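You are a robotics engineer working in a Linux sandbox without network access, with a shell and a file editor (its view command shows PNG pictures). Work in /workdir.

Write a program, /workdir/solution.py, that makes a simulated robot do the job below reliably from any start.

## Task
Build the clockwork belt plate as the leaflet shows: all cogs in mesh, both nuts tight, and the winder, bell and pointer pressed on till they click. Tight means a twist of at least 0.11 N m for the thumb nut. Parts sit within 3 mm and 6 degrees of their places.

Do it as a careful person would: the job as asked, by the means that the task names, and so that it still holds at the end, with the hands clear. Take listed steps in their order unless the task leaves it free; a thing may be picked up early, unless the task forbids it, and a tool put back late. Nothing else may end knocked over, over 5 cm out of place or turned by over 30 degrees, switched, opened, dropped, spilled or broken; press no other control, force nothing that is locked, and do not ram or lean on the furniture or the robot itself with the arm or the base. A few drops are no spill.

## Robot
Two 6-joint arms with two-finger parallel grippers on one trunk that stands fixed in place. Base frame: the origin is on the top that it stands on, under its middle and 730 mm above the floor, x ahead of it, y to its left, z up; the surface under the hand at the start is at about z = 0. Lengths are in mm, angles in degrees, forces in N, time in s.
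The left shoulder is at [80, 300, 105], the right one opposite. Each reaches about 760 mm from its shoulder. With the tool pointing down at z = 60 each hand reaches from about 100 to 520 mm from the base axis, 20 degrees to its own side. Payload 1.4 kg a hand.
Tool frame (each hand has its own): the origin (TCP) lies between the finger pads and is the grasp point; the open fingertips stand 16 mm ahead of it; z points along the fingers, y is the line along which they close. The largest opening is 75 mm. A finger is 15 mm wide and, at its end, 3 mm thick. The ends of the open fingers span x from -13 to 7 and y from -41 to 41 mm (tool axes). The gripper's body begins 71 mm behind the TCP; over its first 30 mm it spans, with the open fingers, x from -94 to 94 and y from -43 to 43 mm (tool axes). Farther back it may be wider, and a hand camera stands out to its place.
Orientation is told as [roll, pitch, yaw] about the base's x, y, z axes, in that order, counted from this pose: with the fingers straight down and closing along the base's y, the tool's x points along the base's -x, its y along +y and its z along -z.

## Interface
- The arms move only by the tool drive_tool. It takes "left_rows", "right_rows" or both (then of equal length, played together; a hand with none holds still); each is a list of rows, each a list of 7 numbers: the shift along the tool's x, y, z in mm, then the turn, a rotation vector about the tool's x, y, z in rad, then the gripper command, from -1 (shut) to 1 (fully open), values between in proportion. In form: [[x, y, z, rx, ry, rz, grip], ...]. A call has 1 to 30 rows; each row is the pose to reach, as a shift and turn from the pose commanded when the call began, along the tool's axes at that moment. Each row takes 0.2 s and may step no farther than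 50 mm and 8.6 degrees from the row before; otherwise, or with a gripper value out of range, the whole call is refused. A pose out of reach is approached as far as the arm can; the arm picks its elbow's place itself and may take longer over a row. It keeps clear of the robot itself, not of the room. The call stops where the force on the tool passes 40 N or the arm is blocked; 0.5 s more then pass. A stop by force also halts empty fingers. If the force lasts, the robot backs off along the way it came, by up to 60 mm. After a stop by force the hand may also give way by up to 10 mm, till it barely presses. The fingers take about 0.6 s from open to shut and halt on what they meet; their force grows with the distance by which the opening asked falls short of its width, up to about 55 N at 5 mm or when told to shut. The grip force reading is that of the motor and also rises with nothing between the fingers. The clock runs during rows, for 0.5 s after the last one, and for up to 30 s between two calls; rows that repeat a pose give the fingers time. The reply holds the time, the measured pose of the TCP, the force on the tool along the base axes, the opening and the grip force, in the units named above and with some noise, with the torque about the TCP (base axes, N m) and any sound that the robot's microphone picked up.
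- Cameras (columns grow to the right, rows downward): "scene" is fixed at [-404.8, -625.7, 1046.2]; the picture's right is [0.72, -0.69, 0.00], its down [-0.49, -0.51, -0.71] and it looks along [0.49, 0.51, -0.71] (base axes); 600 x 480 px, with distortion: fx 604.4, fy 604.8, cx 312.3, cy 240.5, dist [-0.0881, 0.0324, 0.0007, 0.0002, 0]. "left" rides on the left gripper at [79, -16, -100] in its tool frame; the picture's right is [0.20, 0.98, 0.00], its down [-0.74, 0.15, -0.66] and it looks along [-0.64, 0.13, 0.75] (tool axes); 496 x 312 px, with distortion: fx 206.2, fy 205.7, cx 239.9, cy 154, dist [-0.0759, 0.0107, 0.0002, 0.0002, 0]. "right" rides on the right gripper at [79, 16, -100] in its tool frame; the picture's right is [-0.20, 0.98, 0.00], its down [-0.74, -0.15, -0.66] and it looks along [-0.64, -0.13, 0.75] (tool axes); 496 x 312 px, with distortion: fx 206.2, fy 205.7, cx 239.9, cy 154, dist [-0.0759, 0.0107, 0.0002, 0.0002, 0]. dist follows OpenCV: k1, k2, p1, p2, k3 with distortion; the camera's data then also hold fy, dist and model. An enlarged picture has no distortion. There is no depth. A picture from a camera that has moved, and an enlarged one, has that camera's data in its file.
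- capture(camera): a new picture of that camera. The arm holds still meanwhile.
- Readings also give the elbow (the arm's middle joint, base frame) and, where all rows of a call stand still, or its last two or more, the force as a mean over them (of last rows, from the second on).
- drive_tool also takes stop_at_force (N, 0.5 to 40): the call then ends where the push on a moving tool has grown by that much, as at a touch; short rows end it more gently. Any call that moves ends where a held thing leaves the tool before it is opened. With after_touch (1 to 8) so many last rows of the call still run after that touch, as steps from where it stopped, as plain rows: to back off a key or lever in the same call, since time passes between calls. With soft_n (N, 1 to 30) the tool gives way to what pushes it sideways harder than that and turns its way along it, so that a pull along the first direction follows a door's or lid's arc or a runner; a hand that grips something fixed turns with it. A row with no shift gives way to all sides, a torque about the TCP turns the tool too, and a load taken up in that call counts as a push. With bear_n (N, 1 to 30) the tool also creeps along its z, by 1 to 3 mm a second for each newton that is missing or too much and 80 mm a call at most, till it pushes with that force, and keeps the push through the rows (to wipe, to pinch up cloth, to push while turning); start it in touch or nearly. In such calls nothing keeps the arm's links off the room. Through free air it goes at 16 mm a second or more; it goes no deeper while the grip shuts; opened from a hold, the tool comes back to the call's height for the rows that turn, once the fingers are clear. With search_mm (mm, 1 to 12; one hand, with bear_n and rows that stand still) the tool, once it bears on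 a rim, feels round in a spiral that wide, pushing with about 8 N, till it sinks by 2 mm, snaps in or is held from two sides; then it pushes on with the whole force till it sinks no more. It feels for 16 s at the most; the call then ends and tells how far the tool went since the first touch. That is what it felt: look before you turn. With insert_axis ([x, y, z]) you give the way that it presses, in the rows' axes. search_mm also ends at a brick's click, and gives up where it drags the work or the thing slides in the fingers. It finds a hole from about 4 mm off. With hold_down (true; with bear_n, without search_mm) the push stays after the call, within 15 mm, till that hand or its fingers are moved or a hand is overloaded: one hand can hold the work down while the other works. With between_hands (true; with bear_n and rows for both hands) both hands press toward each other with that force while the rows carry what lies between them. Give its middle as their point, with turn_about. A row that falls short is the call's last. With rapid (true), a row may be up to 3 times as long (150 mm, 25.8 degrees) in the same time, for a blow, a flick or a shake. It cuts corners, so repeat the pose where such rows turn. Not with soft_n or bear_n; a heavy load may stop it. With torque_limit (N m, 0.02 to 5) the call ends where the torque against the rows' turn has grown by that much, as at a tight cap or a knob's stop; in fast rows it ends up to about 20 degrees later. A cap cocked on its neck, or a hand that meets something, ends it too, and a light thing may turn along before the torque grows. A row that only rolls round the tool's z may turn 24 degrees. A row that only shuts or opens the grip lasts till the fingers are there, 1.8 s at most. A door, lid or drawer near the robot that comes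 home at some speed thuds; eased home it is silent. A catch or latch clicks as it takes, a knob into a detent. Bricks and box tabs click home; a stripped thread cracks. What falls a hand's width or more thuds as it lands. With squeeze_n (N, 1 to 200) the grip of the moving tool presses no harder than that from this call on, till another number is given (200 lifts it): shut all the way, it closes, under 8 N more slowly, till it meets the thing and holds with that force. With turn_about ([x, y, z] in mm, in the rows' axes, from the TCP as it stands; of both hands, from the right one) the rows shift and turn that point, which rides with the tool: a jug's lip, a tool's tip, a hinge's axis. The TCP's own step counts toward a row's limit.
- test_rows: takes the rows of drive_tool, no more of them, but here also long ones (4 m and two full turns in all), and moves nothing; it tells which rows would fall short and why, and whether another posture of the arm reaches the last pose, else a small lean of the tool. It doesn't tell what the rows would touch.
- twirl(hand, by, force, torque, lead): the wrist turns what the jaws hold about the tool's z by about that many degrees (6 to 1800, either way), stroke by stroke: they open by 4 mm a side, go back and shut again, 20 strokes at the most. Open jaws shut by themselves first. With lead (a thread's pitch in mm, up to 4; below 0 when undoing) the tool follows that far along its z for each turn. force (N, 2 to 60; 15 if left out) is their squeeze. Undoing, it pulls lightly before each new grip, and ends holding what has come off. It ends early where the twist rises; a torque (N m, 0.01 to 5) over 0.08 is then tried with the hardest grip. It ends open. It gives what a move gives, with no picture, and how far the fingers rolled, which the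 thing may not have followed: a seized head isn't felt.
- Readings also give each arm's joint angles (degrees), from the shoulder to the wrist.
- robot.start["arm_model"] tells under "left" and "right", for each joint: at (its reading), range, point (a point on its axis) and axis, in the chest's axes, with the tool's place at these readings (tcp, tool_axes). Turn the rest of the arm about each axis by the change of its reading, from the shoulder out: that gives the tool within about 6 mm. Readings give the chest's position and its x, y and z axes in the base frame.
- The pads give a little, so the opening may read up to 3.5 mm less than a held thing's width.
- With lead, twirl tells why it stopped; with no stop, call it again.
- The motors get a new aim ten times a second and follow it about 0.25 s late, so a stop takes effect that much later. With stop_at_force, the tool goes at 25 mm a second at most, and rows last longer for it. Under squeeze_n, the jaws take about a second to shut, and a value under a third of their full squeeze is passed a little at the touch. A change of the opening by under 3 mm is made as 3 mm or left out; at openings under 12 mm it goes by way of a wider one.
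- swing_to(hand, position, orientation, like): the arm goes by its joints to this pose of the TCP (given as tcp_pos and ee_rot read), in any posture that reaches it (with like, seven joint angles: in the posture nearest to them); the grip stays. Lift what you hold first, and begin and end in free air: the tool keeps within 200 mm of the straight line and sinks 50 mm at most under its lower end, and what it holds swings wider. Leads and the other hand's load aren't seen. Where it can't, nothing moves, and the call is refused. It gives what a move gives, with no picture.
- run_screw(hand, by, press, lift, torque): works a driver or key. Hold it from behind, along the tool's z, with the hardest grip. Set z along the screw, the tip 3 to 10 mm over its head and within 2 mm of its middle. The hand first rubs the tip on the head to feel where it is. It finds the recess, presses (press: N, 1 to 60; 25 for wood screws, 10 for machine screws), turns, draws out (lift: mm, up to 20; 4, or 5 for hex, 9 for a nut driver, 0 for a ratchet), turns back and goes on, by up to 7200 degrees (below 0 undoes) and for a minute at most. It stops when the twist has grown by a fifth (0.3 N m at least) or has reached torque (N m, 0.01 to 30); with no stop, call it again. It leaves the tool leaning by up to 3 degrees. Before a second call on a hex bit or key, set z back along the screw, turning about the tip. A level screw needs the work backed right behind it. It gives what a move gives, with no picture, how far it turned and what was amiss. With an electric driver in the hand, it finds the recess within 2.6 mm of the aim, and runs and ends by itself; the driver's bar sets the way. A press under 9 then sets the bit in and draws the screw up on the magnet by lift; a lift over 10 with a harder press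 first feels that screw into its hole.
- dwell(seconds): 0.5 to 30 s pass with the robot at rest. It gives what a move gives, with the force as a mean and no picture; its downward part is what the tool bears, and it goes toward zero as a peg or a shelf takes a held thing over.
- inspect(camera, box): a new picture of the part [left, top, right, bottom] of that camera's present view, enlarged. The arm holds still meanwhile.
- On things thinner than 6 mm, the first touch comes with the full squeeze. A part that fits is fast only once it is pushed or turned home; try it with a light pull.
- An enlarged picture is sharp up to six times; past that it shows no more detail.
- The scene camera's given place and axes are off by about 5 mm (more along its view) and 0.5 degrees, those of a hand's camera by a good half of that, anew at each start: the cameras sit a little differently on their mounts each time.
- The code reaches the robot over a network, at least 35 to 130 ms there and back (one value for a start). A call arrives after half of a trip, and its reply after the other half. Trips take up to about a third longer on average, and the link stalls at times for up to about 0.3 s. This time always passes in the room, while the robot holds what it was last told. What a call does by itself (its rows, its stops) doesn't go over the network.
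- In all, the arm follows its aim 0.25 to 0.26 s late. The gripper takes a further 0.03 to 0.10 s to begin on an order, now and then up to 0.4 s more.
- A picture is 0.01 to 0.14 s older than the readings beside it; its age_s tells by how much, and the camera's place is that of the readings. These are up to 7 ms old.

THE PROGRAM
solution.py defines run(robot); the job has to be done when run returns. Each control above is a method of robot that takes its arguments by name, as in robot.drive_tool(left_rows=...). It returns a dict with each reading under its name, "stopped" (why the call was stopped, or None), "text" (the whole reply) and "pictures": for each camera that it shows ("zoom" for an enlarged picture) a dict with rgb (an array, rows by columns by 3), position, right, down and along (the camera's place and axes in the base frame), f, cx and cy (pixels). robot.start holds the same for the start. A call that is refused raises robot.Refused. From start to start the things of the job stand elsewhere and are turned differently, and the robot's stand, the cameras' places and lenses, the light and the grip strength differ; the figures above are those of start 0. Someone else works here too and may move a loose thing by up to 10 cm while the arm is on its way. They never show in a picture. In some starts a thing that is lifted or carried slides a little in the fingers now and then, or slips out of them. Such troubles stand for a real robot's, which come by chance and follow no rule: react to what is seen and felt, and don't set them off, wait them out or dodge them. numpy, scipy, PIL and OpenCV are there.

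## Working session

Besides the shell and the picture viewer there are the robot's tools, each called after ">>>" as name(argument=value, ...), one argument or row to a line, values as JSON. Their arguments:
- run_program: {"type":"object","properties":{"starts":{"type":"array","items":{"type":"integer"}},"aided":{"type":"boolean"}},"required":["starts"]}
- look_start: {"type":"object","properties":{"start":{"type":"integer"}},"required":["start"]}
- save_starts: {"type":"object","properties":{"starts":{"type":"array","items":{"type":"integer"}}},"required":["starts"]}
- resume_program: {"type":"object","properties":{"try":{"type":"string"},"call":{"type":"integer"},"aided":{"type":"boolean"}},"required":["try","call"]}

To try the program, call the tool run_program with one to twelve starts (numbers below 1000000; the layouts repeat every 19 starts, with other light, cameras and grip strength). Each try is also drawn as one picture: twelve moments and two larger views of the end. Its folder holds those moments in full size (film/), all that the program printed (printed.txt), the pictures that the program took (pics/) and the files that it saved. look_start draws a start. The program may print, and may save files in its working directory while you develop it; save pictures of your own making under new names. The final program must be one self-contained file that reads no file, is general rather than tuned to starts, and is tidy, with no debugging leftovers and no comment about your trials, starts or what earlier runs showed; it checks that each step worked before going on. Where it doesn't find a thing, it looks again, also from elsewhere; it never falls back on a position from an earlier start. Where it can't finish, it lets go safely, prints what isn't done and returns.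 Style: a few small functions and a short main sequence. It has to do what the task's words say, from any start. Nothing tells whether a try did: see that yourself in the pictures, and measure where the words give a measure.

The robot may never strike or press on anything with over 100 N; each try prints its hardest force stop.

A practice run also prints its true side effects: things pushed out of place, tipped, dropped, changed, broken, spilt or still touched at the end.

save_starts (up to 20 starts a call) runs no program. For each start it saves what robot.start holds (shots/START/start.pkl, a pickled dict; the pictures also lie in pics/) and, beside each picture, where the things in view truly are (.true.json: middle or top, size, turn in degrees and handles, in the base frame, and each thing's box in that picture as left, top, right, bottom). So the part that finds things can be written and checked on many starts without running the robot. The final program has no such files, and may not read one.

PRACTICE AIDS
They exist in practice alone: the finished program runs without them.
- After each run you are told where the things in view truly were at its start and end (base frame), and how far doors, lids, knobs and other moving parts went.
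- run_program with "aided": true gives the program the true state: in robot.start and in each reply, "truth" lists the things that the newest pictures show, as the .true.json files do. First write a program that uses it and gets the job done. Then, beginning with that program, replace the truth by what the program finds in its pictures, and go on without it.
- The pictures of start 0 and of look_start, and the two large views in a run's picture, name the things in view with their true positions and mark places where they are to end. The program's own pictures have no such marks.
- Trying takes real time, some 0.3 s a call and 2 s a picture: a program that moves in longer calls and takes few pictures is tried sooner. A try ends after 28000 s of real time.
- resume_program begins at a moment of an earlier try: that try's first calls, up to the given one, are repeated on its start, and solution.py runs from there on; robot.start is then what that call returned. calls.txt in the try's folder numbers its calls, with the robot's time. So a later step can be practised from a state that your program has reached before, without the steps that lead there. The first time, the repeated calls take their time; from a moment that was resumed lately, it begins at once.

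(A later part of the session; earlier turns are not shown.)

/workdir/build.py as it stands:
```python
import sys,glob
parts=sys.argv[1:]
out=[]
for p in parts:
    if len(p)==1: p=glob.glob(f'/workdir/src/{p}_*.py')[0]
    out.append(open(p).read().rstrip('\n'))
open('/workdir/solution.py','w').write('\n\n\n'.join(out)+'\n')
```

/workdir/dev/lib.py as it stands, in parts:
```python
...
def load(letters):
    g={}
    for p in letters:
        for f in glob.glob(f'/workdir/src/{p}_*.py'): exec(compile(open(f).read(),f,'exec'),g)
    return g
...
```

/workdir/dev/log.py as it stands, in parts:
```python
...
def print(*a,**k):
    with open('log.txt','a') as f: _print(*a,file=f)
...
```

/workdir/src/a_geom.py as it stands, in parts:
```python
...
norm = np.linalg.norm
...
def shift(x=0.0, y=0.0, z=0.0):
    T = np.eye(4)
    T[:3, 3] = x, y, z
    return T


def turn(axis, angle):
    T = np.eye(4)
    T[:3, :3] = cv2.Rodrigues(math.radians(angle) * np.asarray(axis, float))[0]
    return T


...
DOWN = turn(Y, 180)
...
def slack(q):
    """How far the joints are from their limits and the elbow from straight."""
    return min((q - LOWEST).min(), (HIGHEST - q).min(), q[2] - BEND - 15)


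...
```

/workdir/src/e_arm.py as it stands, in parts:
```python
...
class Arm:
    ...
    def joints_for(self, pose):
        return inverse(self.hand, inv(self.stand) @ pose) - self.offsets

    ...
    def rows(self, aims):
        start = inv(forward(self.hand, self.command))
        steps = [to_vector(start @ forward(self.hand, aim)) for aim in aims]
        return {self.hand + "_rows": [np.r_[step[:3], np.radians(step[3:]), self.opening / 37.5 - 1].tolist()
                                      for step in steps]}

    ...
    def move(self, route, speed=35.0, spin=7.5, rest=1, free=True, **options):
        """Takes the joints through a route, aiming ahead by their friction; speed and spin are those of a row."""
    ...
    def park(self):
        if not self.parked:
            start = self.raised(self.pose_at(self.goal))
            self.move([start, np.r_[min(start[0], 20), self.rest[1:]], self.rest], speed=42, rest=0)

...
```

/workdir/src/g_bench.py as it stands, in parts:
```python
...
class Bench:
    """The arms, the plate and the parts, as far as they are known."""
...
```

View /workdir/view/a.png

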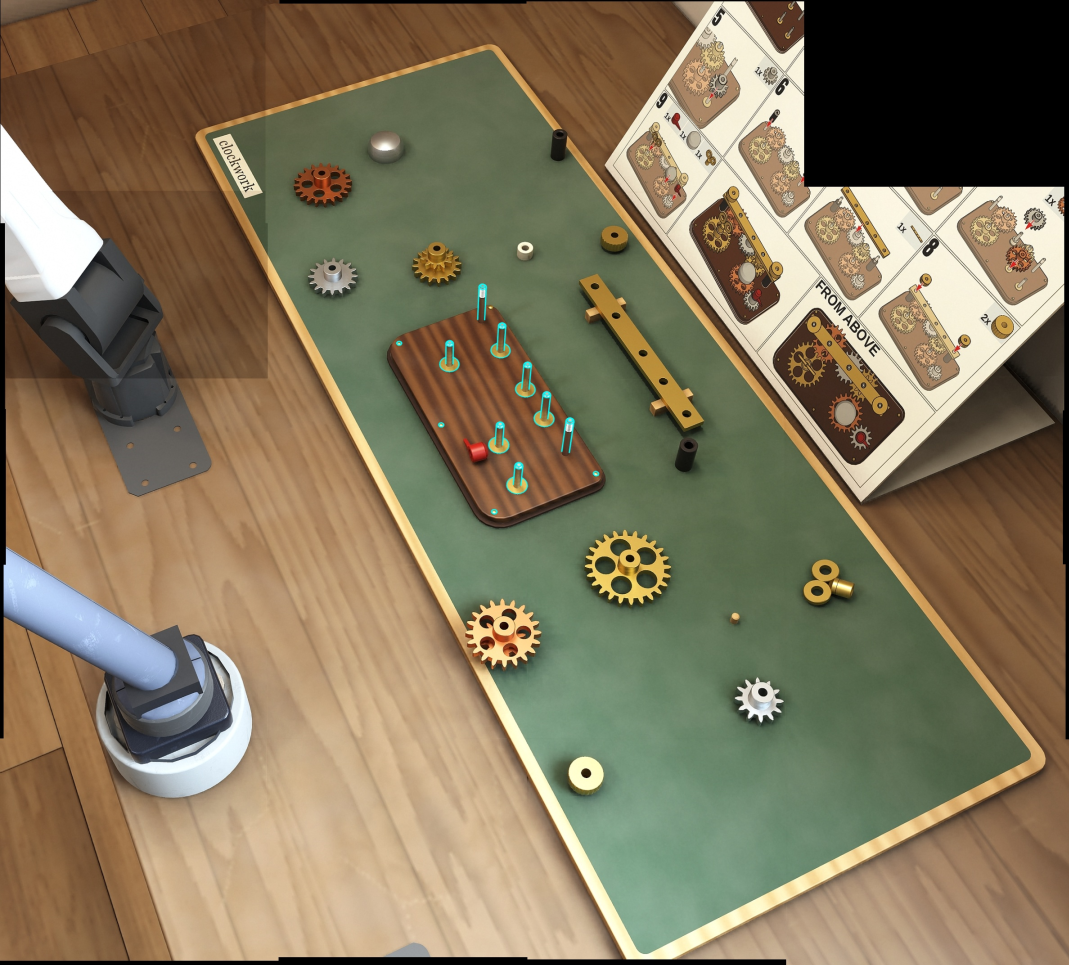

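```bash
cd /workdir
cat > dev/x4.py <<'E'
def run(robot):
    bench=Bench(robot); bench.arms[1].park(); arm=bench.arms[0]; rng=np.random.default_rng(int(abs(robot.start['right_tcp_pos'][2])*1000)); out=[]
    arm.move([arm.joints_for(shift(290,150,115)@turn(Z,-30)@DOWN)])
    while len(out)<450:
        p=np.array([rng.uniform(40,260),rng.uniform(-130,420),rng.choice([22,22,60,115])])
        if min(norm(p[:2]),norm(p[:2]-[60,300]))>215: continue
        T=shift(*p)@turn(Z,rng.uniform(-180,180))@turn(Y,-rng.choice([0,0,8,16,24,32,-8,-16]))@DOWN
        q=arm.joints_for(T)
        if slack(q)<3: continue
        mid=(q+arm.q)/2
        r=robot.test_rows(left_rows=arm.rows([mid,q])['left_rows'])
        out.append((T,q,r['text']))
    pickle.dump(out,open('reach.pkl','wb'))
E
python3 build.py src/*.py dev/log.py dev/x4.py; (for i in $(seq 1 40); do ps aux --sort=-rss | awk 'NR>1&&NR<5{print $3,$6,$11,$12,$13}'; echo; sleep 5; done > /tmp/mon.txt 2>&1 &)
```

```text
(no output)
```

>>> run_program(
  starts=[0,7],
)

```text
start 0: the program ran to its end; ended at 26 s after 454 calls; force stops 0; side effects: none; picture: runs/022_start0/film.png
truly, at the start (base frame, mm): belt plate middle [317.0, 50.0, 36.0], turned -90.0 degrees; large gold cog middle [346.0, -292.0, 18.0], turned 28.0 degrees; copper double cog middle [344.0, -144.0, 22.0], turned -35.0 degrees; middle silver cog middle [112.0, 117.0, 8.0], turned 74.0 degrees; gold double cog middle [345.0, 215.0, 22.0], turned 92.0 degrees; single copper cog middle [453.0, 315.0, 18.0], turned -167.0 degrees; small silver cog middle [462.0, -240.0, 18.0], turned -97.0 degrees; cream collar middle [498.0, 238.0, 14.0], turned -21.0 degrees; bridge bar middle [455.0, 50.0, 22.0], turned -90.0 degrees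; black pillar middle [275.0, 367.0, 23.0], turned -168.0 degrees; black pillar middle [486.0, 40.0, 23.0], turned -126.0 degrees; thumb nut middle [498.0, 175.0, 16.0], turned 14.0 degrees; thumb nut middle [103.0, -144.0, 7.0], turned -120.0 degrees; silver bell middle [252.0, 321.0, 18.0], turned 29.0 degrees; red pointer middle [485.0, -161.0, 16.0], turned 117.0 degrees; green project board middle [370.0, 50.0, 10.0], turned -90.0 degrees
truly, at the end (base frame, mm): belt plate middle [317.0, 50.0, 36.0], turned -90.0 degrees; large gold cog middle [346.0, -292.0, 18.0], turned 28.0 degrees; copper double cog middle [344.0, -144.0, 22.0], turned -35.0 degrees; middle silver cog middle [112.0, 117.0, 8.0], turned 74.0 degrees; gold double cog middle [345.0, 215.0, 22.0], turned 92.0 degrees; single copper cog middle [453.0, 315.0, 18.0], turned -167.0 degrees; small silver cog middle [462.0, -240.0, 18.0], turned -97.0 degrees; cream collar middle [498.0, 238.0, 14.0], turned -21.0 degrees; bridge bar middle [455.0, 50.0, 22.0], turned -90.0 degrees; black pillar middle [275.0, 367.0, 23.0], turned -168.0 degrees; black pillar middle [486.0, 40.0, 23.0], turned -126.0 degrees; thumb nut middle [498.0, 175.0, 16.0], turned 14.0 degrees; thumb nut middle [103.0, -144.0, 7.0], turned -120.0 degrees; butterfly winder middle [227.0, -215.0, 14.0], turned -142.0 degrees; silver bell middle [252.0, 321.0, 18.0], turned 29.0 degrees; red pointer middle [485.0, -161.0, 16.0], turned 117.0 degrees

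start 7: the program ran to its end; ended at 76 s after 454 calls; force stops 0; side effects: none; picture: runs/022_start7/film.png
truly, at the start (base frame, mm): belt plate middle [267.0, 200.0, 36.0], turned -90.0 degrees; copper double cog middle [115.0, 56.0, 13.0], turned 87.0 degrees; middle silver cog middle [215.0, 370.0, 17.0], turned 22.0 degrees; gold double cog middle [295.0, 365.0, 22.0], turned 92.0 degrees; single copper cog middle [280.0, 543.0, 18.0], turned 23.0 degrees; small silver cog middle [316.0, -65.0, 18.0], turned 74.0 degrees; cream collar middle [390.0, 500.0, 14.0], turned -158.0 degrees; bridge bar middle [405.0, 200.0, 22.0], turned -90.0 degrees; black pillar middle [130.0, 457.0, 14.0], turned -118.0 degrees; black pillar middle [356.0, -128.0, 23.0], turned 84.0 degrees; thumb nut middle [450.0, 396.0, 16.0], turned 70.0 degrees; thumb nut middle [189.0, 26.0, 16.0], turned 70.0 degrees; butterfly winder middle [413.0, -92.0, 14.0], turned 180.0 degrees; silver bell middle [199.0, 526.0, 18.0], turned -47.0 degrees; red pointer middle [461.0, 277.0, 16.0], turned 38.0 degrees; green project board middle [320.0, 200.0, 10.0], turned -90.0 degrees
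truly, at the end (base frame, mm): belt plate middle [267.0, 200.0, 36.0], turned -90.0 degrees; large gold cog middle [295.0, 25.0, 18.0], turned 36.0 degrees; copper double cog middle [115.0, 56.0, 13.0], turned 87.0 degrees; middle silver cog middle [215.0, 370.0, 17.0], turned 22.0 degrees; gold double cog middle [295.0, 365.0, 22.0], turned 92.0 degrees; single copper cog middle [280.0, 543.0, 18.0], turned 23.0 degrees; cream collar middle [390.0, 500.0, 14.0], turned -158.0 degrees; bridge bar middle [405.0, 200.0, 22.0], turned -90.0 degrees; black pillar middle [130.0, 457.0, 14.0], turned -118.0 degrees; thumb nut middle [450.0, 396.0, 16.0], turned 70.0 degrees; butterfly winder middle [413.0, -92.0, 14.0], turned 180.0 degrees; silver bell middle [199.0, 526.0, 18.0], turned -47.0 degrees; red pointer middle [461.0, 277.0, 16.0], turned 38.0 degrees; green project board middle [320.0, 200.0, 10.0], turned -90.0 degrees; clockwork leaflet middle [593.0, 147.0, 133.0], turned -91.0 degrees
```

```bash
cd /workdir && sed -n '17,24p' /tmp/mon.txt | cut -c1-150; python3 - <<'E'
import pickle,glob,re,collections
R=sum((pickle.load(open(f,'rb')) for f in glob.glob('runs/022*/reach.pkl')),[])
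c=collections.Counter(re.sub(r'-?[\d.]+','#',t) for _,_,t in R)
for k,v in c.most_common(12): print(v,repr(k[:330]))
E
```

```text
0.2 12968 /process_api --firecracker-init --addr
0.0 5156 bash /dev/fd/3 

0.2 12968 /process_api --firecracker-init --addr
0.0 5156 bash /dev/fd/3 

554 'every row is in reach'
184 "left hand would fall short: row # (row #: the arm would meet the robot's body; short by # mm and # degrees; no clear posture reaches the last pose from here)"
147 "left hand would fall short: row # (row #: the arm would meet the robot's body; short by # mm and # degrees; no clear posture reaches the last pose from here; it does with the tool turned by [#, #, #] degrees about the base axes)"
9 "left hand would fall short: row # (row #: the arm would meet the robot's body; short by # mm and # degrees; another posture of the arm reaches the last pose)"
3 'left hand would fall short: row # (row #: joint # at its end (# is at the shoulder); short by # mm and # degrees; another posture of the arm reaches the last pose)'
2 'left hand would fall short: row # (row #: joint # at its end (# is at the shoulder); short by # mm and # degrees; no clear posture reaches the last pose from here)'
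1 'left hand would fall short: row # (row #: joint #, # at its end (# is at the shoulder); short by # mm and # degrees; another posture of the arm reaches the last pose)'
```

```bash
cd /workdir && ls -la . src dev && wc -l src/*.py
```

```text
.:
total 132
drwxr-xr-x  9 agent agent  4096 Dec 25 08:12 .
drwxr-xr-x 22 root  root   4096 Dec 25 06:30 ..
-rw-r--r--  1 agent agent   225 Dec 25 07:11 build.py
drwxr-xr-x  2 agent agent  4096 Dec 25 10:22 dev
-rwxr-xr-x  1 agent agent   190 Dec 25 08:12 lg.sh
drwxr-xr-x  2 agent agent  4096 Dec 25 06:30 pics
-rwxr-xr-x  1 agent agent   257 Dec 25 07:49 res.sh
drwxr-xr-x 30 agent agent  4096 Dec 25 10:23 runs
drwxr-xr-x 21 agent agent  4096 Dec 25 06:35 shots
-rw-r--r--  1 agent agent 73781 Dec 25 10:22 solution.py
drwxr-xr-x  2 agent agent  4096 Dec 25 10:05 src
drwxr-xr-x  3 agent agent  4096 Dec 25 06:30 start0
-rw-r--r--  1 agent agent   585 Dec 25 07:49 tools_m.py
drwxr-xr-x  2 agent agent  4096 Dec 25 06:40 view

dev:
total 144
drwxr-xr-x 2 agent agent 4096 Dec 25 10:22 .
drwxr-xr-x 9 agent agent 4096 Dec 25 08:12 ..
-rw-r--r-- 1 agent agent 2034 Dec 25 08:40 _r.py
-rw-r--r-- 1 agent agent  959 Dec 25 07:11 c1.py
-rw-r--r-- 1 agent agent 3505 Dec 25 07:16 c2.py
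-rw-r--r-- 1 agent agent 1997 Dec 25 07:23 c3.py
-rw-r--r-- 1 agent agent 1211 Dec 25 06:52 calarm.py
-rw-r--r-- 1 agent agent  956 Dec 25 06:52 calarm2.py
-rw-r--r-- 1 agent agent 2154 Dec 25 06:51 calplate.py
-rw-r--r-- 1 agent agent 1328 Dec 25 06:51 calplate2.py
-rw-r--r-- 1 agent agent 2767 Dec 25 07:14 dims.py
-rw-r--r-- 1 agent agent  981 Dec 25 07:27 dims2.py
-rw-r--r-- 1 agent agent 2104 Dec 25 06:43 e1.py
-rw-r--r-- 1 agent agent  949 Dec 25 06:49 e2.py
-rw-r--r-- 1 agent agent 1283 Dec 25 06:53 e3.py
-rw-r--r-- 1 agent agent 1985 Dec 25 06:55 e4.py
-rw-r--r-- 1 agent agent  407 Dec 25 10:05 ed.py
-rw-r--r-- 1 agent agent  707 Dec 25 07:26 fing.py
-rw-r--r-- 1 agent agent 1396 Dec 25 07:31 fing2.py
-rw-r--r-- 1 agent agent 2308 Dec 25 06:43 kin.py
-rw-r--r-- 1 agent agent 3050 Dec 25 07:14 lib.py
-rw-r--r-- 1 agent agent 4515 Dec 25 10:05 log.py
-rw-r--r-- 1 agent agent  202 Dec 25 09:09 m1.py
-rw-r--r-- 1 agent agent 1340 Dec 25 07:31 misc.py
-rw-r--r-- 1 agent agent  246 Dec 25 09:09 r.py
-rw-r--r-- 1 agent agent  741 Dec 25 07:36 t2.py
-rw-r--r-- 1 agent agent 1115 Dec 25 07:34 t_find.py
-rw-r--r-- 1 agent agent 1592 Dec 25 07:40 t_plan.py
-rw-r--r-- 1 agent agent  558 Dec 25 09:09 undef.py
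-rw-r--r-- 1 agent agent 5032 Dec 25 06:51 vis0.py
-rw-r--r-- 1 agent agent 1050 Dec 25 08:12 x1.py
-rw-r--r-- 1 agent agent 2017 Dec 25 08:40 x2.py
-rw-r--r-- 1 agent agent  297 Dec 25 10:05 x3.py
-rw-r--r-- 1 agent agent  741 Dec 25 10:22 x4.py

src:
total 96
drwxr-xr-x 2 agent agent 4096 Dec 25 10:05 .
drwxr-xr-x 9 agent agent 4096 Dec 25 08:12 ..
-rw-r--r-- 1 agent agent 3811 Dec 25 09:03 a_geom.py
-rw-r--r-- 1 agent agent 4115 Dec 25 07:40 b_view.py
-rw-r--r-- 1 agent agent 7761 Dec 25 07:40 c_shape.py
-rw-r--r-- 1 agent agent 5596 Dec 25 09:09 d_kit.py
-rw-r--r-- 1 agent agent 9852 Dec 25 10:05 e_arm.py
-rw-r--r-- 1 agent agent 6536 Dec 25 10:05 f_find.py
-rw-r--r-- 1 agent agent 7911 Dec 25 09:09 g_bench.py
-rw-r--r-- 1 agent agent 6061 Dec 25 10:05 h_plan.py
-rw-r--r-- 1 agent agent 6588 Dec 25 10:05 i_skill.py
-rw-r--r-- 1 agent agent 8969 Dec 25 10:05 j_fit.py
-rw-r--r-- 1 agent agent 1301 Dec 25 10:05 k_main.py
  127 src/a_geom.py
   83 src/b_view.py
  152 src/c_shape.py
  123 src/d_kit.py
  188 src/e_arm.py
  130 src/f_find.py
  162 src/g_bench.py
  118 src/h_plan.py
  147 src/i_skill.py
  189 src/j_fit.py
   35 src/k_main.py
 1454 total
```

```bash
cd /workdir && cat src/a_geom.py src/b_view.py src/c_shape.py
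```

```text
"""Builds the clockwork belt plate. Lengths are in mm, angles in degrees, poses are 4 x 4."""
import contextlib
import functools
import itertools
import math
import time
from dataclasses import dataclass, replace

import cv2
import numpy as np
from scipy import fft
from scipy.optimize import least_squares
from scipy.spatial.transform import Rotation

# ---------------------------------------------------------------- geometry

X, Y, Z = np.eye(3)
inv = np.linalg.inv
norm = np.linalg.norm


class Trouble(Exception):
    """A step did not work."""


class Stopped(Trouble):
    """An arm was stopped on its way."""


def shift(x=0.0, y=0.0, z=0.0):
    T = np.eye(4)
    T[:3, 3] = x, y, z
    return T


def turn(axis, angle):
    T = np.eye(4)
    T[:3, :3] = cv2.Rodrigues(math.radians(angle) * np.asarray(axis, float))[0]
    return T


def from_vector(v):
    """The pose for a shift and a rotation vector."""
    return shift(*v[:3]) @ turn(v[3:], 1)


def to_vector(T):
    return np.r_[T[:3, 3], Rotation.from_matrix(T[:3, :3]).as_rotvec(degrees=True)]


def apply(T, points):
    return points @ T[:3, :3].T + T[:3, 3]


def at(T, position):
    """The pose T, moved to another position."""
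    return shift(*(position - T[:3, 3])) @ T


def heading(T):
    return math.degrees(math.atan2(T[1, 0], T[0, 0]))


def levelled(T, height=0.0):
    return shift(*T[:2, 3], height) @ turn(Z, heading(T))


def tilt(T):
    return math.degrees(math.acos(np.clip(T[2, 2], -1, 1)))


def wrap(angle, period=360):
    return (angle + period / 2) % period - period / 2


def unit(v):
    return v / (norm(v, axis=-1, keepdims=True) + 1e-9)


# ---------------------------------------------------------------- kinematics

SIDE = {"left": 1, "right": -1}
DOWN = turn(Y, 180)
SHOULDER, UPPER_ARM, FOREARM, BEND, WRIST = 20.0, 264.0, 252.24, 13.76, 74.0
FLANGE = shift(44.0, 0, 166.3)
LOWEST = np.array([-148, -88, 2, -88, 2, -118.0])
HIGHEST = np.array([173, 118, 175, 88, 178, 118.0])


def arm_base(hand):
    return np.array([60, 300 * SIDE[hand], 105.0])


def forward(hand, q):
    """The tool's pose for six joint angles."""
    s = SIDE[hand]
    a, b = math.radians(q[1]), math.radians(q[1] + q[2] - BEND)
    wrist = shift(SHOULDER + UPPER_ARM * math.sin(a) + FOREARM * math.sin(b), 0,
                  UPPER_ARM * math.cos(a) + FOREARM * math.cos(b))
    return (shift(*arm_base(hand)) @ turn(Z, -s * q[0]) @ wrist @ turn(Y, sum(q[1:4]) - 180)
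            @ shift(z=-WRIST) @ turn(X, s * (q[4] - 90)) @ turn(Z, s * q[5]) @ DOWN @ FLANGE)


def inverse(hand, T):
    """The joint angles for a tool pose; beyond the arm's length the elbow comes out straight."""
    s = SIDE[hand]
    w = T[:3, 3] - T[:3, :3] @ FLANGE[:3, 3] - arm_base(hand)
    yaw = math.degrees(math.atan2(w[1], w[0]))
    R = turn(Z, -yaw) @ T @ DOWN
    pitch, side, roll = math.atan2(R[0, 2], R[2, 2]), -math.asin(R[1, 2]), math.atan2(R[1, 0], R[1, 1])
    r, h = math.hypot(w[0], w[1]) - SHOULDER + WRIST * math.sin(pitch), w[2] + WRIST * math.cos(pitch)
    c = min(1, max(-1, (r * r + h * h - UPPER_ARM ** 2 - FOREARM ** 2) / (2 * UPPER_ARM * FOREARM)))
    lift = math.atan2(r, h) - math.atan2(FOREARM * math.sqrt(1 - c * c), UPPER_ARM + FOREARM * c)
    q2, q3 = math.degrees(lift), math.degrees(math.acos(c)) + BEND
    return np.array([-s * yaw, q2, q3, math.degrees(pitch) + 180 - q2 - q3,
                     90 + s * math.degrees(side), s * math.degrees(roll)])


def slack(q):
    """How far the joints are from their limits and the elbow from straight."""
    return min((q - LOWEST).min(), (HIGHEST - q).min(), q[2] - BEND - 15)


def tool_reading(reply, hand):
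    T = shift(*reply[hand + "_tcp_pos"])
    T[:3, :3] = Rotation.from_euler("xyz", reply[hand + "_ee_rot"], degrees=True).as_matrix()
    return T @ DOWN
# ---------------------------------------------------------------- pictures

class View:
    """A picture without distortion, with its camera's pose, focal length and centre."""

    def __init__(self, rgb, pose, focal, centre):
        self.rgb, self.pose, self.focal, self.centre = rgb, pose, focal, centre
        self.smooth = cv2.GaussianBlur(np.sqrt(rgb.astype(np.float32) + 8), (0, 0), 0.8)
        self.covered = (rgb.max(axis=2) == 0).astype(np.uint8)
        self.screens = []  # each tells which points, given in the camera's frame, it hides

    @property
    def eye(self):
        return self.pose[:3, 3]

    def pixels(self, points):
        local = apply(inv(self.pose), points)
        return local[..., :2] / np.maximum(local[..., 2:], 1) * self.focal + self.centre

    def shows(self, pixels):
        return sample(1 - self.covered, pixels.reshape(-1, 1, 2)).ravel() > 0

    def grain(self, point):
        """The width of a pixel at that point."""
        return apply(inv(self.pose), point)[2] / self.focal

    def edges(self, pixels, normals, reach):
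        """For each pixel: how far along its normal the best edge lies, and how strong it is."""
        steps = np.arange(-reach - 1, reach + 1.01, 0.5)
        lines = pixels[:, None] + steps[:, None] * normals[:, None]
        along = (normals[:, ::-1] * [1, -1])[:, None]
        colour = sum(sample(self.smooth, lines + k * along) for k in (-1, 0, 1)) / 3
        slope, steps = norm(colour[:, 2:] - colour[:, :-2], axis=2), steps[2:-2]
        before, here, after = slope[:, :-2], slope[:, 1:-1], slope[:, 2:]
        peaks = here * (here >= after) * (here > before)
        best = np.arange(len(pixels)), (peaks * np.exp(-(steps / reach) ** 2)).argmax(axis=1)
        vertex = (before - after)[best] / ((before + after - 2 * here)[best] - 1e-9)
        return steps[best[1]] + np.clip(vertex / 4, -0.5, 0.5), peaks[best]


def sample(image, pixels):
    return cv2.remap(image, pixels.astype(np.float32), None, cv2.INTER_LINEAR)


def camera_pose(picture):
    T = shift(*picture["position"])
    T[:3, :3] = Rotation.from_matrix(np.column_stack([picture[k] for k in ("right", "down", "along")])).as_matrix()
    return T


def photograph(robot, camera, pose, points, zoom):
    """One view of all the points, put together from enlarged pictures."""
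    lens = robot.start["pictures"][camera]
    size = np.array(lens["rgb"].shape[1::-1])
    local = apply(inv(pose), points)
    rays = local[:, :2] / np.maximum(local[:, 2:], 1)
    r2 = (rays ** 2).sum(axis=1, keepdims=True)
    spots = rays * (1 + lens["dist"][0] * r2 + lens["dist"][1] * r2 ** 2) * lens["f"] + [lens["cx"], lens["cy"]]
    hull = cv2.convexHull(np.clip(spots, 0, size).astype(np.float32))
    low, span = hull.min(axis=(0, 1)), np.ptp(hull, axis=(0, 1))
    count = np.maximum(np.ceil(span * zoom / size - 0.25), 1).astype(int)
    tile = size * np.clip(((span / count + 4) / size).max(), 1 / 6, 1)
    tiles = []
    for index in np.ndindex(*count):
        corner = np.clip(low + (np.array(index) + 0.5) * span / count - tile / 2, 0, size - tile)
        frame = (corner + tile * [[0, 0], [1, 0], [1, 1], [0, 1]]).astype(np.float32)
        if not tiles or cv2.intersectConvexConvex(hull, frame)[0] > 0:
            box = [int(round(v)) for v in (*corner, *(corner + tile))]
            tiles.append(robot.inspect(camera=camera, box=box)["pictures"]["zoom"])
    return View(*stitch(tiles, pose))


def stitch(tiles, pose):
    focal = max(t["f"] for t in tiles)
    spans = np.array([[(np.array(corner) - [t["cx"], t["cy"]]) * focal / t["f"]
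                       for corner in ((0, 0), t["rgb"].shape[1::-1])] for t in tiles])
    centre = -spans[:, 0].min(axis=0)
    width, height = np.round(spans[:, 1].max(axis=0) + centre).astype(int)
    rgb = np.zeros((height, width, 3), np.uint8)
    for t, span in zip(tiles, spans):
        warp = np.column_stack([np.eye(2) * focal / t["f"], span[0] + centre])
        cv2.warpAffine(np.maximum(t["rgb"], 1), warp, (width, height), rgb, borderMode=cv2.BORDER_TRANSPARENT)
    return rgb, pose, focal, centre
# ---------------------------------------------------------------- shapes

class Shape:
    """A thing's sharp edges and its round bodies, which have outlines and hide what is behind them."""

    def __init__(self, edges=(), bodies=()):
        self.edges = np.vstack([np.zeros((0, 6)), *edges])  # rows of point and direction
        self.bodies = list(bodies)  # (frame at the foot, lower radius, upper radius, height, smooth)

    def __add__(self, other):
        return Shape([self.edges, other.edges], self.bodies + other.bodies)

    def placed(self, T):
        return Shape([move_edges(T, self.edges)], [(T @ frame, *rest) for frame, *rest in self.bodies])

    def seen_from(self, eye):
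        edges = [self.edges]
        for frame, r0, r1, height, smooth in self.bodies:
            x, y, z = apply(inv(frame), eye)
            sine = (r0 + (r1 - r0) * z / height) / (math.hypot(x, y) + 1e-9)
            if smooth and height > 2 and abs(sine) < 1:
                for a in math.atan2(y, x) + np.array([1, -1]) * math.acos(sine):
                    ends = [(r * math.cos(a), r * math.sin(a), h) for r, h in ((r0, 0), (r1, height))]
                    edges.append(move_edges(frame, path(ends)))
        edges = np.vstack(edges)
        return edges[~self.hides(edges[:, :3], eye)]

    def hides(self, points, eye):
        hidden = np.zeros(len(points), bool)
        for frame, r0, r1, height, _ in self.bodies:
            start = apply(inv(frame), points)
            ray = apply(inv(frame), eye) - start
            ends = np.sort(([0.05, height - 0.05] - start[:, 2:]) / ray[:, 2:], axis=1).clip(0, 1)
            nearest = -(start * ray)[:, :2].sum(axis=1) / (ray[:, :2] ** 2).sum(axis=1)
            inside = start + nearest.clip(*ends.T)[:, None] * ray
            radius = r0 + (r1 - r0) * inside[:, 2] / height
            hidden |= (ends[:, 1] > ends[:, 0]) & (norm(inside[:, :2], axis=1) < radius - 0.05)
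        return hidden


def move_edges(T, edges):
    return np.hstack([apply(T, edges[:, :3]), edges[:, 3:] @ T[:3, :3].T])


def path(corners, spacing=1.2):
    edges = []
    for a, b in itertools.pairwise(np.array(corners, float)):
        count = max(1, round(norm(b - a) / spacing))
        edges += [np.r_[a + (b - a) * (k + 0.5) / count, unit(b - a)] for k in range(count)]
    return np.array(edges)


def circle(radius, z):
    a = np.linspace(0, 2 * np.pi, 12 + 4 * int(radius), endpoint=False)
    return np.column_stack([radius * np.cos(a), radius * np.sin(a), z + 0 * a, -np.sin(a), np.cos(a), 0 * a])


def body(r0, z0, r1, z1, smooth=True):
    return shift(z=z0), r0, r1, z1 - z0, smooth


def sleeve(radius, bottom, top, bore=None):
    rims = [circle(radius, bottom), circle(radius, top)] + ([circle(bore, top)] if bore else [])
    return Shape(rims, [body(radius, bottom, radius, top)])


def match_poses(view, plane, reach, shape, poses, grain=0.6):
    """Slides the shape along a plane's x and y, within reach; gives the best (score, pose) for each pose."""
    grain = max(grain, view.grain(plane[:3, 3]))
    eye, drawings = apply(inv(plane), view.eye), []
    for pose in poses:
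        edges = move_edges(inv(plane) @ pose, shape.seen_from(apply(inv(pose), view.eye)))
        start, end = ((eye + (points - eye) * eye[2] / (eye[2] - points[:, 2:]))[:, :2] / grain
                      for points in (edges[:, :3], edges[:, :3] + 0.01 * edges[:, 3:]))
        drawings.append((start.round().astype(int), (unit(end - start) @ [1, 1j]) ** 2))
    steps = int(reach / grain)
    half = min(400, steps + max(abs(spots).max() for spots, _ in drawings) + 3)
    size = cv2.getOptimalDFTSize(2 * half)
    field = fft.fft2(edge_directions(view, plane @ shift(-half * grain, -half * grain), grain, size))
    results = []
    for pose, (spots, directions) in zip(poses, drawings):
        template = np.zeros((size, size), np.complex64)
        np.add.at(template, tuple(spots.T[::-1] % size), directions / len(spots))
        scores = fft.ifft2(field * fft.fft2(template).conj()).real
        scores = scores[half - steps:half + steps + 1, half - steps:half + steps + 1]
        cell = np.array(np.unravel_index(scores.argmax(), scores.shape))[::-1]
        results.append((scores.max(), shift(*plane[:3, :2] @ (cell - steps) * grain) @ pose))
    return results


def facing(view, point):
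    """The plane through a point that is square to the line of sight."""
    up = unit(view.eye - point)
    side = unit(np.cross(view.pose[:3, 1], up))
    plane = shift(*point)
    plane[:3, :3] = np.column_stack([side, np.cross(up, side), up])
    return plane


def edge_directions(view, plane, grain, size):
    """The view, laid flat on a plane, as complex numbers that hold twice the angle of its edges."""
    cells = np.dstack([*np.mgrid[:2 * size, :2 * size][::-1] - 0.5, np.zeros((2 * size, 2 * size))])
    pixels = view.pixels(apply(plane, cells * grain / 2))
    image = cv2.resize(sample(view.smooth, pixels), (size, size), interpolation=cv2.INTER_AREA)
    shown = cv2.erode(sample(1 - view.covered, pixels[::2, ::2]), np.ones((5, 5)))
    slope = (cv2.Sobel(image, -1, 0, 1) - 1j * cv2.Sobel(image, -1, 1, 0)) / 8
    field = shown * (slope ** 2).sum(axis=2) / ((abs(slope) ** 2).sum(axis=2) + 0.25 ** 2)
    return cv2.GaussianBlur(np.dstack([field.real, field.imag]), (0, 0), 1.0) @ np.array([1, 1j], np.complex64)


def projected(view, shape, pose):
    """The edge points of a shape that the view shows, their pixels and the edges' normals there."""
    edges = move_edges(pose, shape.seen_from(apply(inv(pose), view.eye)))
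    pixels = view.pixels(edges[:, :3])
    normals = unit(view.pixels(edges[:, :3] + 0.01 * edges[:, 3:]) - pixels)[:, ::-1] * [1, -1]
    shown = view.shows(pixels + 3 * normals) & view.shows(pixels - 3 * normals)
    for hides in view.screens:
        shown &= ~hides(apply(inv(view.pose), edges[:, :3]))
    return edges[shown, :3], pixels[shown], normals[shown]


def agreement(view, shape, pose):
    """For each edge point that is shown: 1 if the view has such an edge there, about 0 if not."""
    _, pixels, normals = projected(view, shape, pose)
    if len(pixels) < 12:
        return np.zeros(1)
    steps = np.stack([normals, normals[:, ::-1] * [1, -1]], axis=1)
    slopes = sample(view.smooth, pixels[:, None] + steps) - sample(view.smooth, pixels[:, None] - steps)
    across, along = (slopes ** 2).sum(axis=2).T
    return (across - along) / (across + along + 0.5 ** 2)


def refine(view, shape, guess, doubt, reaches=(1.6, 1.0, 0.6, 0.5)):
    """Fits a pose to the view's edges; doubt is that of the guess, in shift and turn along the world's axes."""
    change, pose = np.zeros(6), guess
    for reach in reaches:
        points, pixels, normals = projected(view, shape, pose)
        if len(points) < 12:
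            break
        grain = view.grain(points.mean(axis=0))
        window = max(1.5, reach / grain)
        offsets, strengths = view.edges(pixels, normals, round(window))
        across = np.column_stack([((view.pixels(points + 0.01 * axis) - pixels) * normals).sum(axis=1) / 0.01
                                  for axis in (X, Y, Z)])
        slopes = np.hstack([across, np.radians(np.cross(points - pose[:3, 3], across))])
        wanted, prior = offsets + slopes @ change, np.diag(1 / np.square(doubt))
        trust = np.minimum(strengths / 0.5, 1) ** 2 * (grain / (0.06 + grain / 5)) ** 2 * min(1, 30 / len(points))
        for _ in range(4):
            weights = trust / (1 + ((wanted - slopes @ change) / (0.5 * window)) ** 2) ** 2
            change = np.linalg.solve(slopes.T * weights @ slopes + prior, slopes.T * weights @ wanted)
        pose = at(turn(change[3:], 1) @ guess, guess[:3, 3] + change[:3])
    return pose
```

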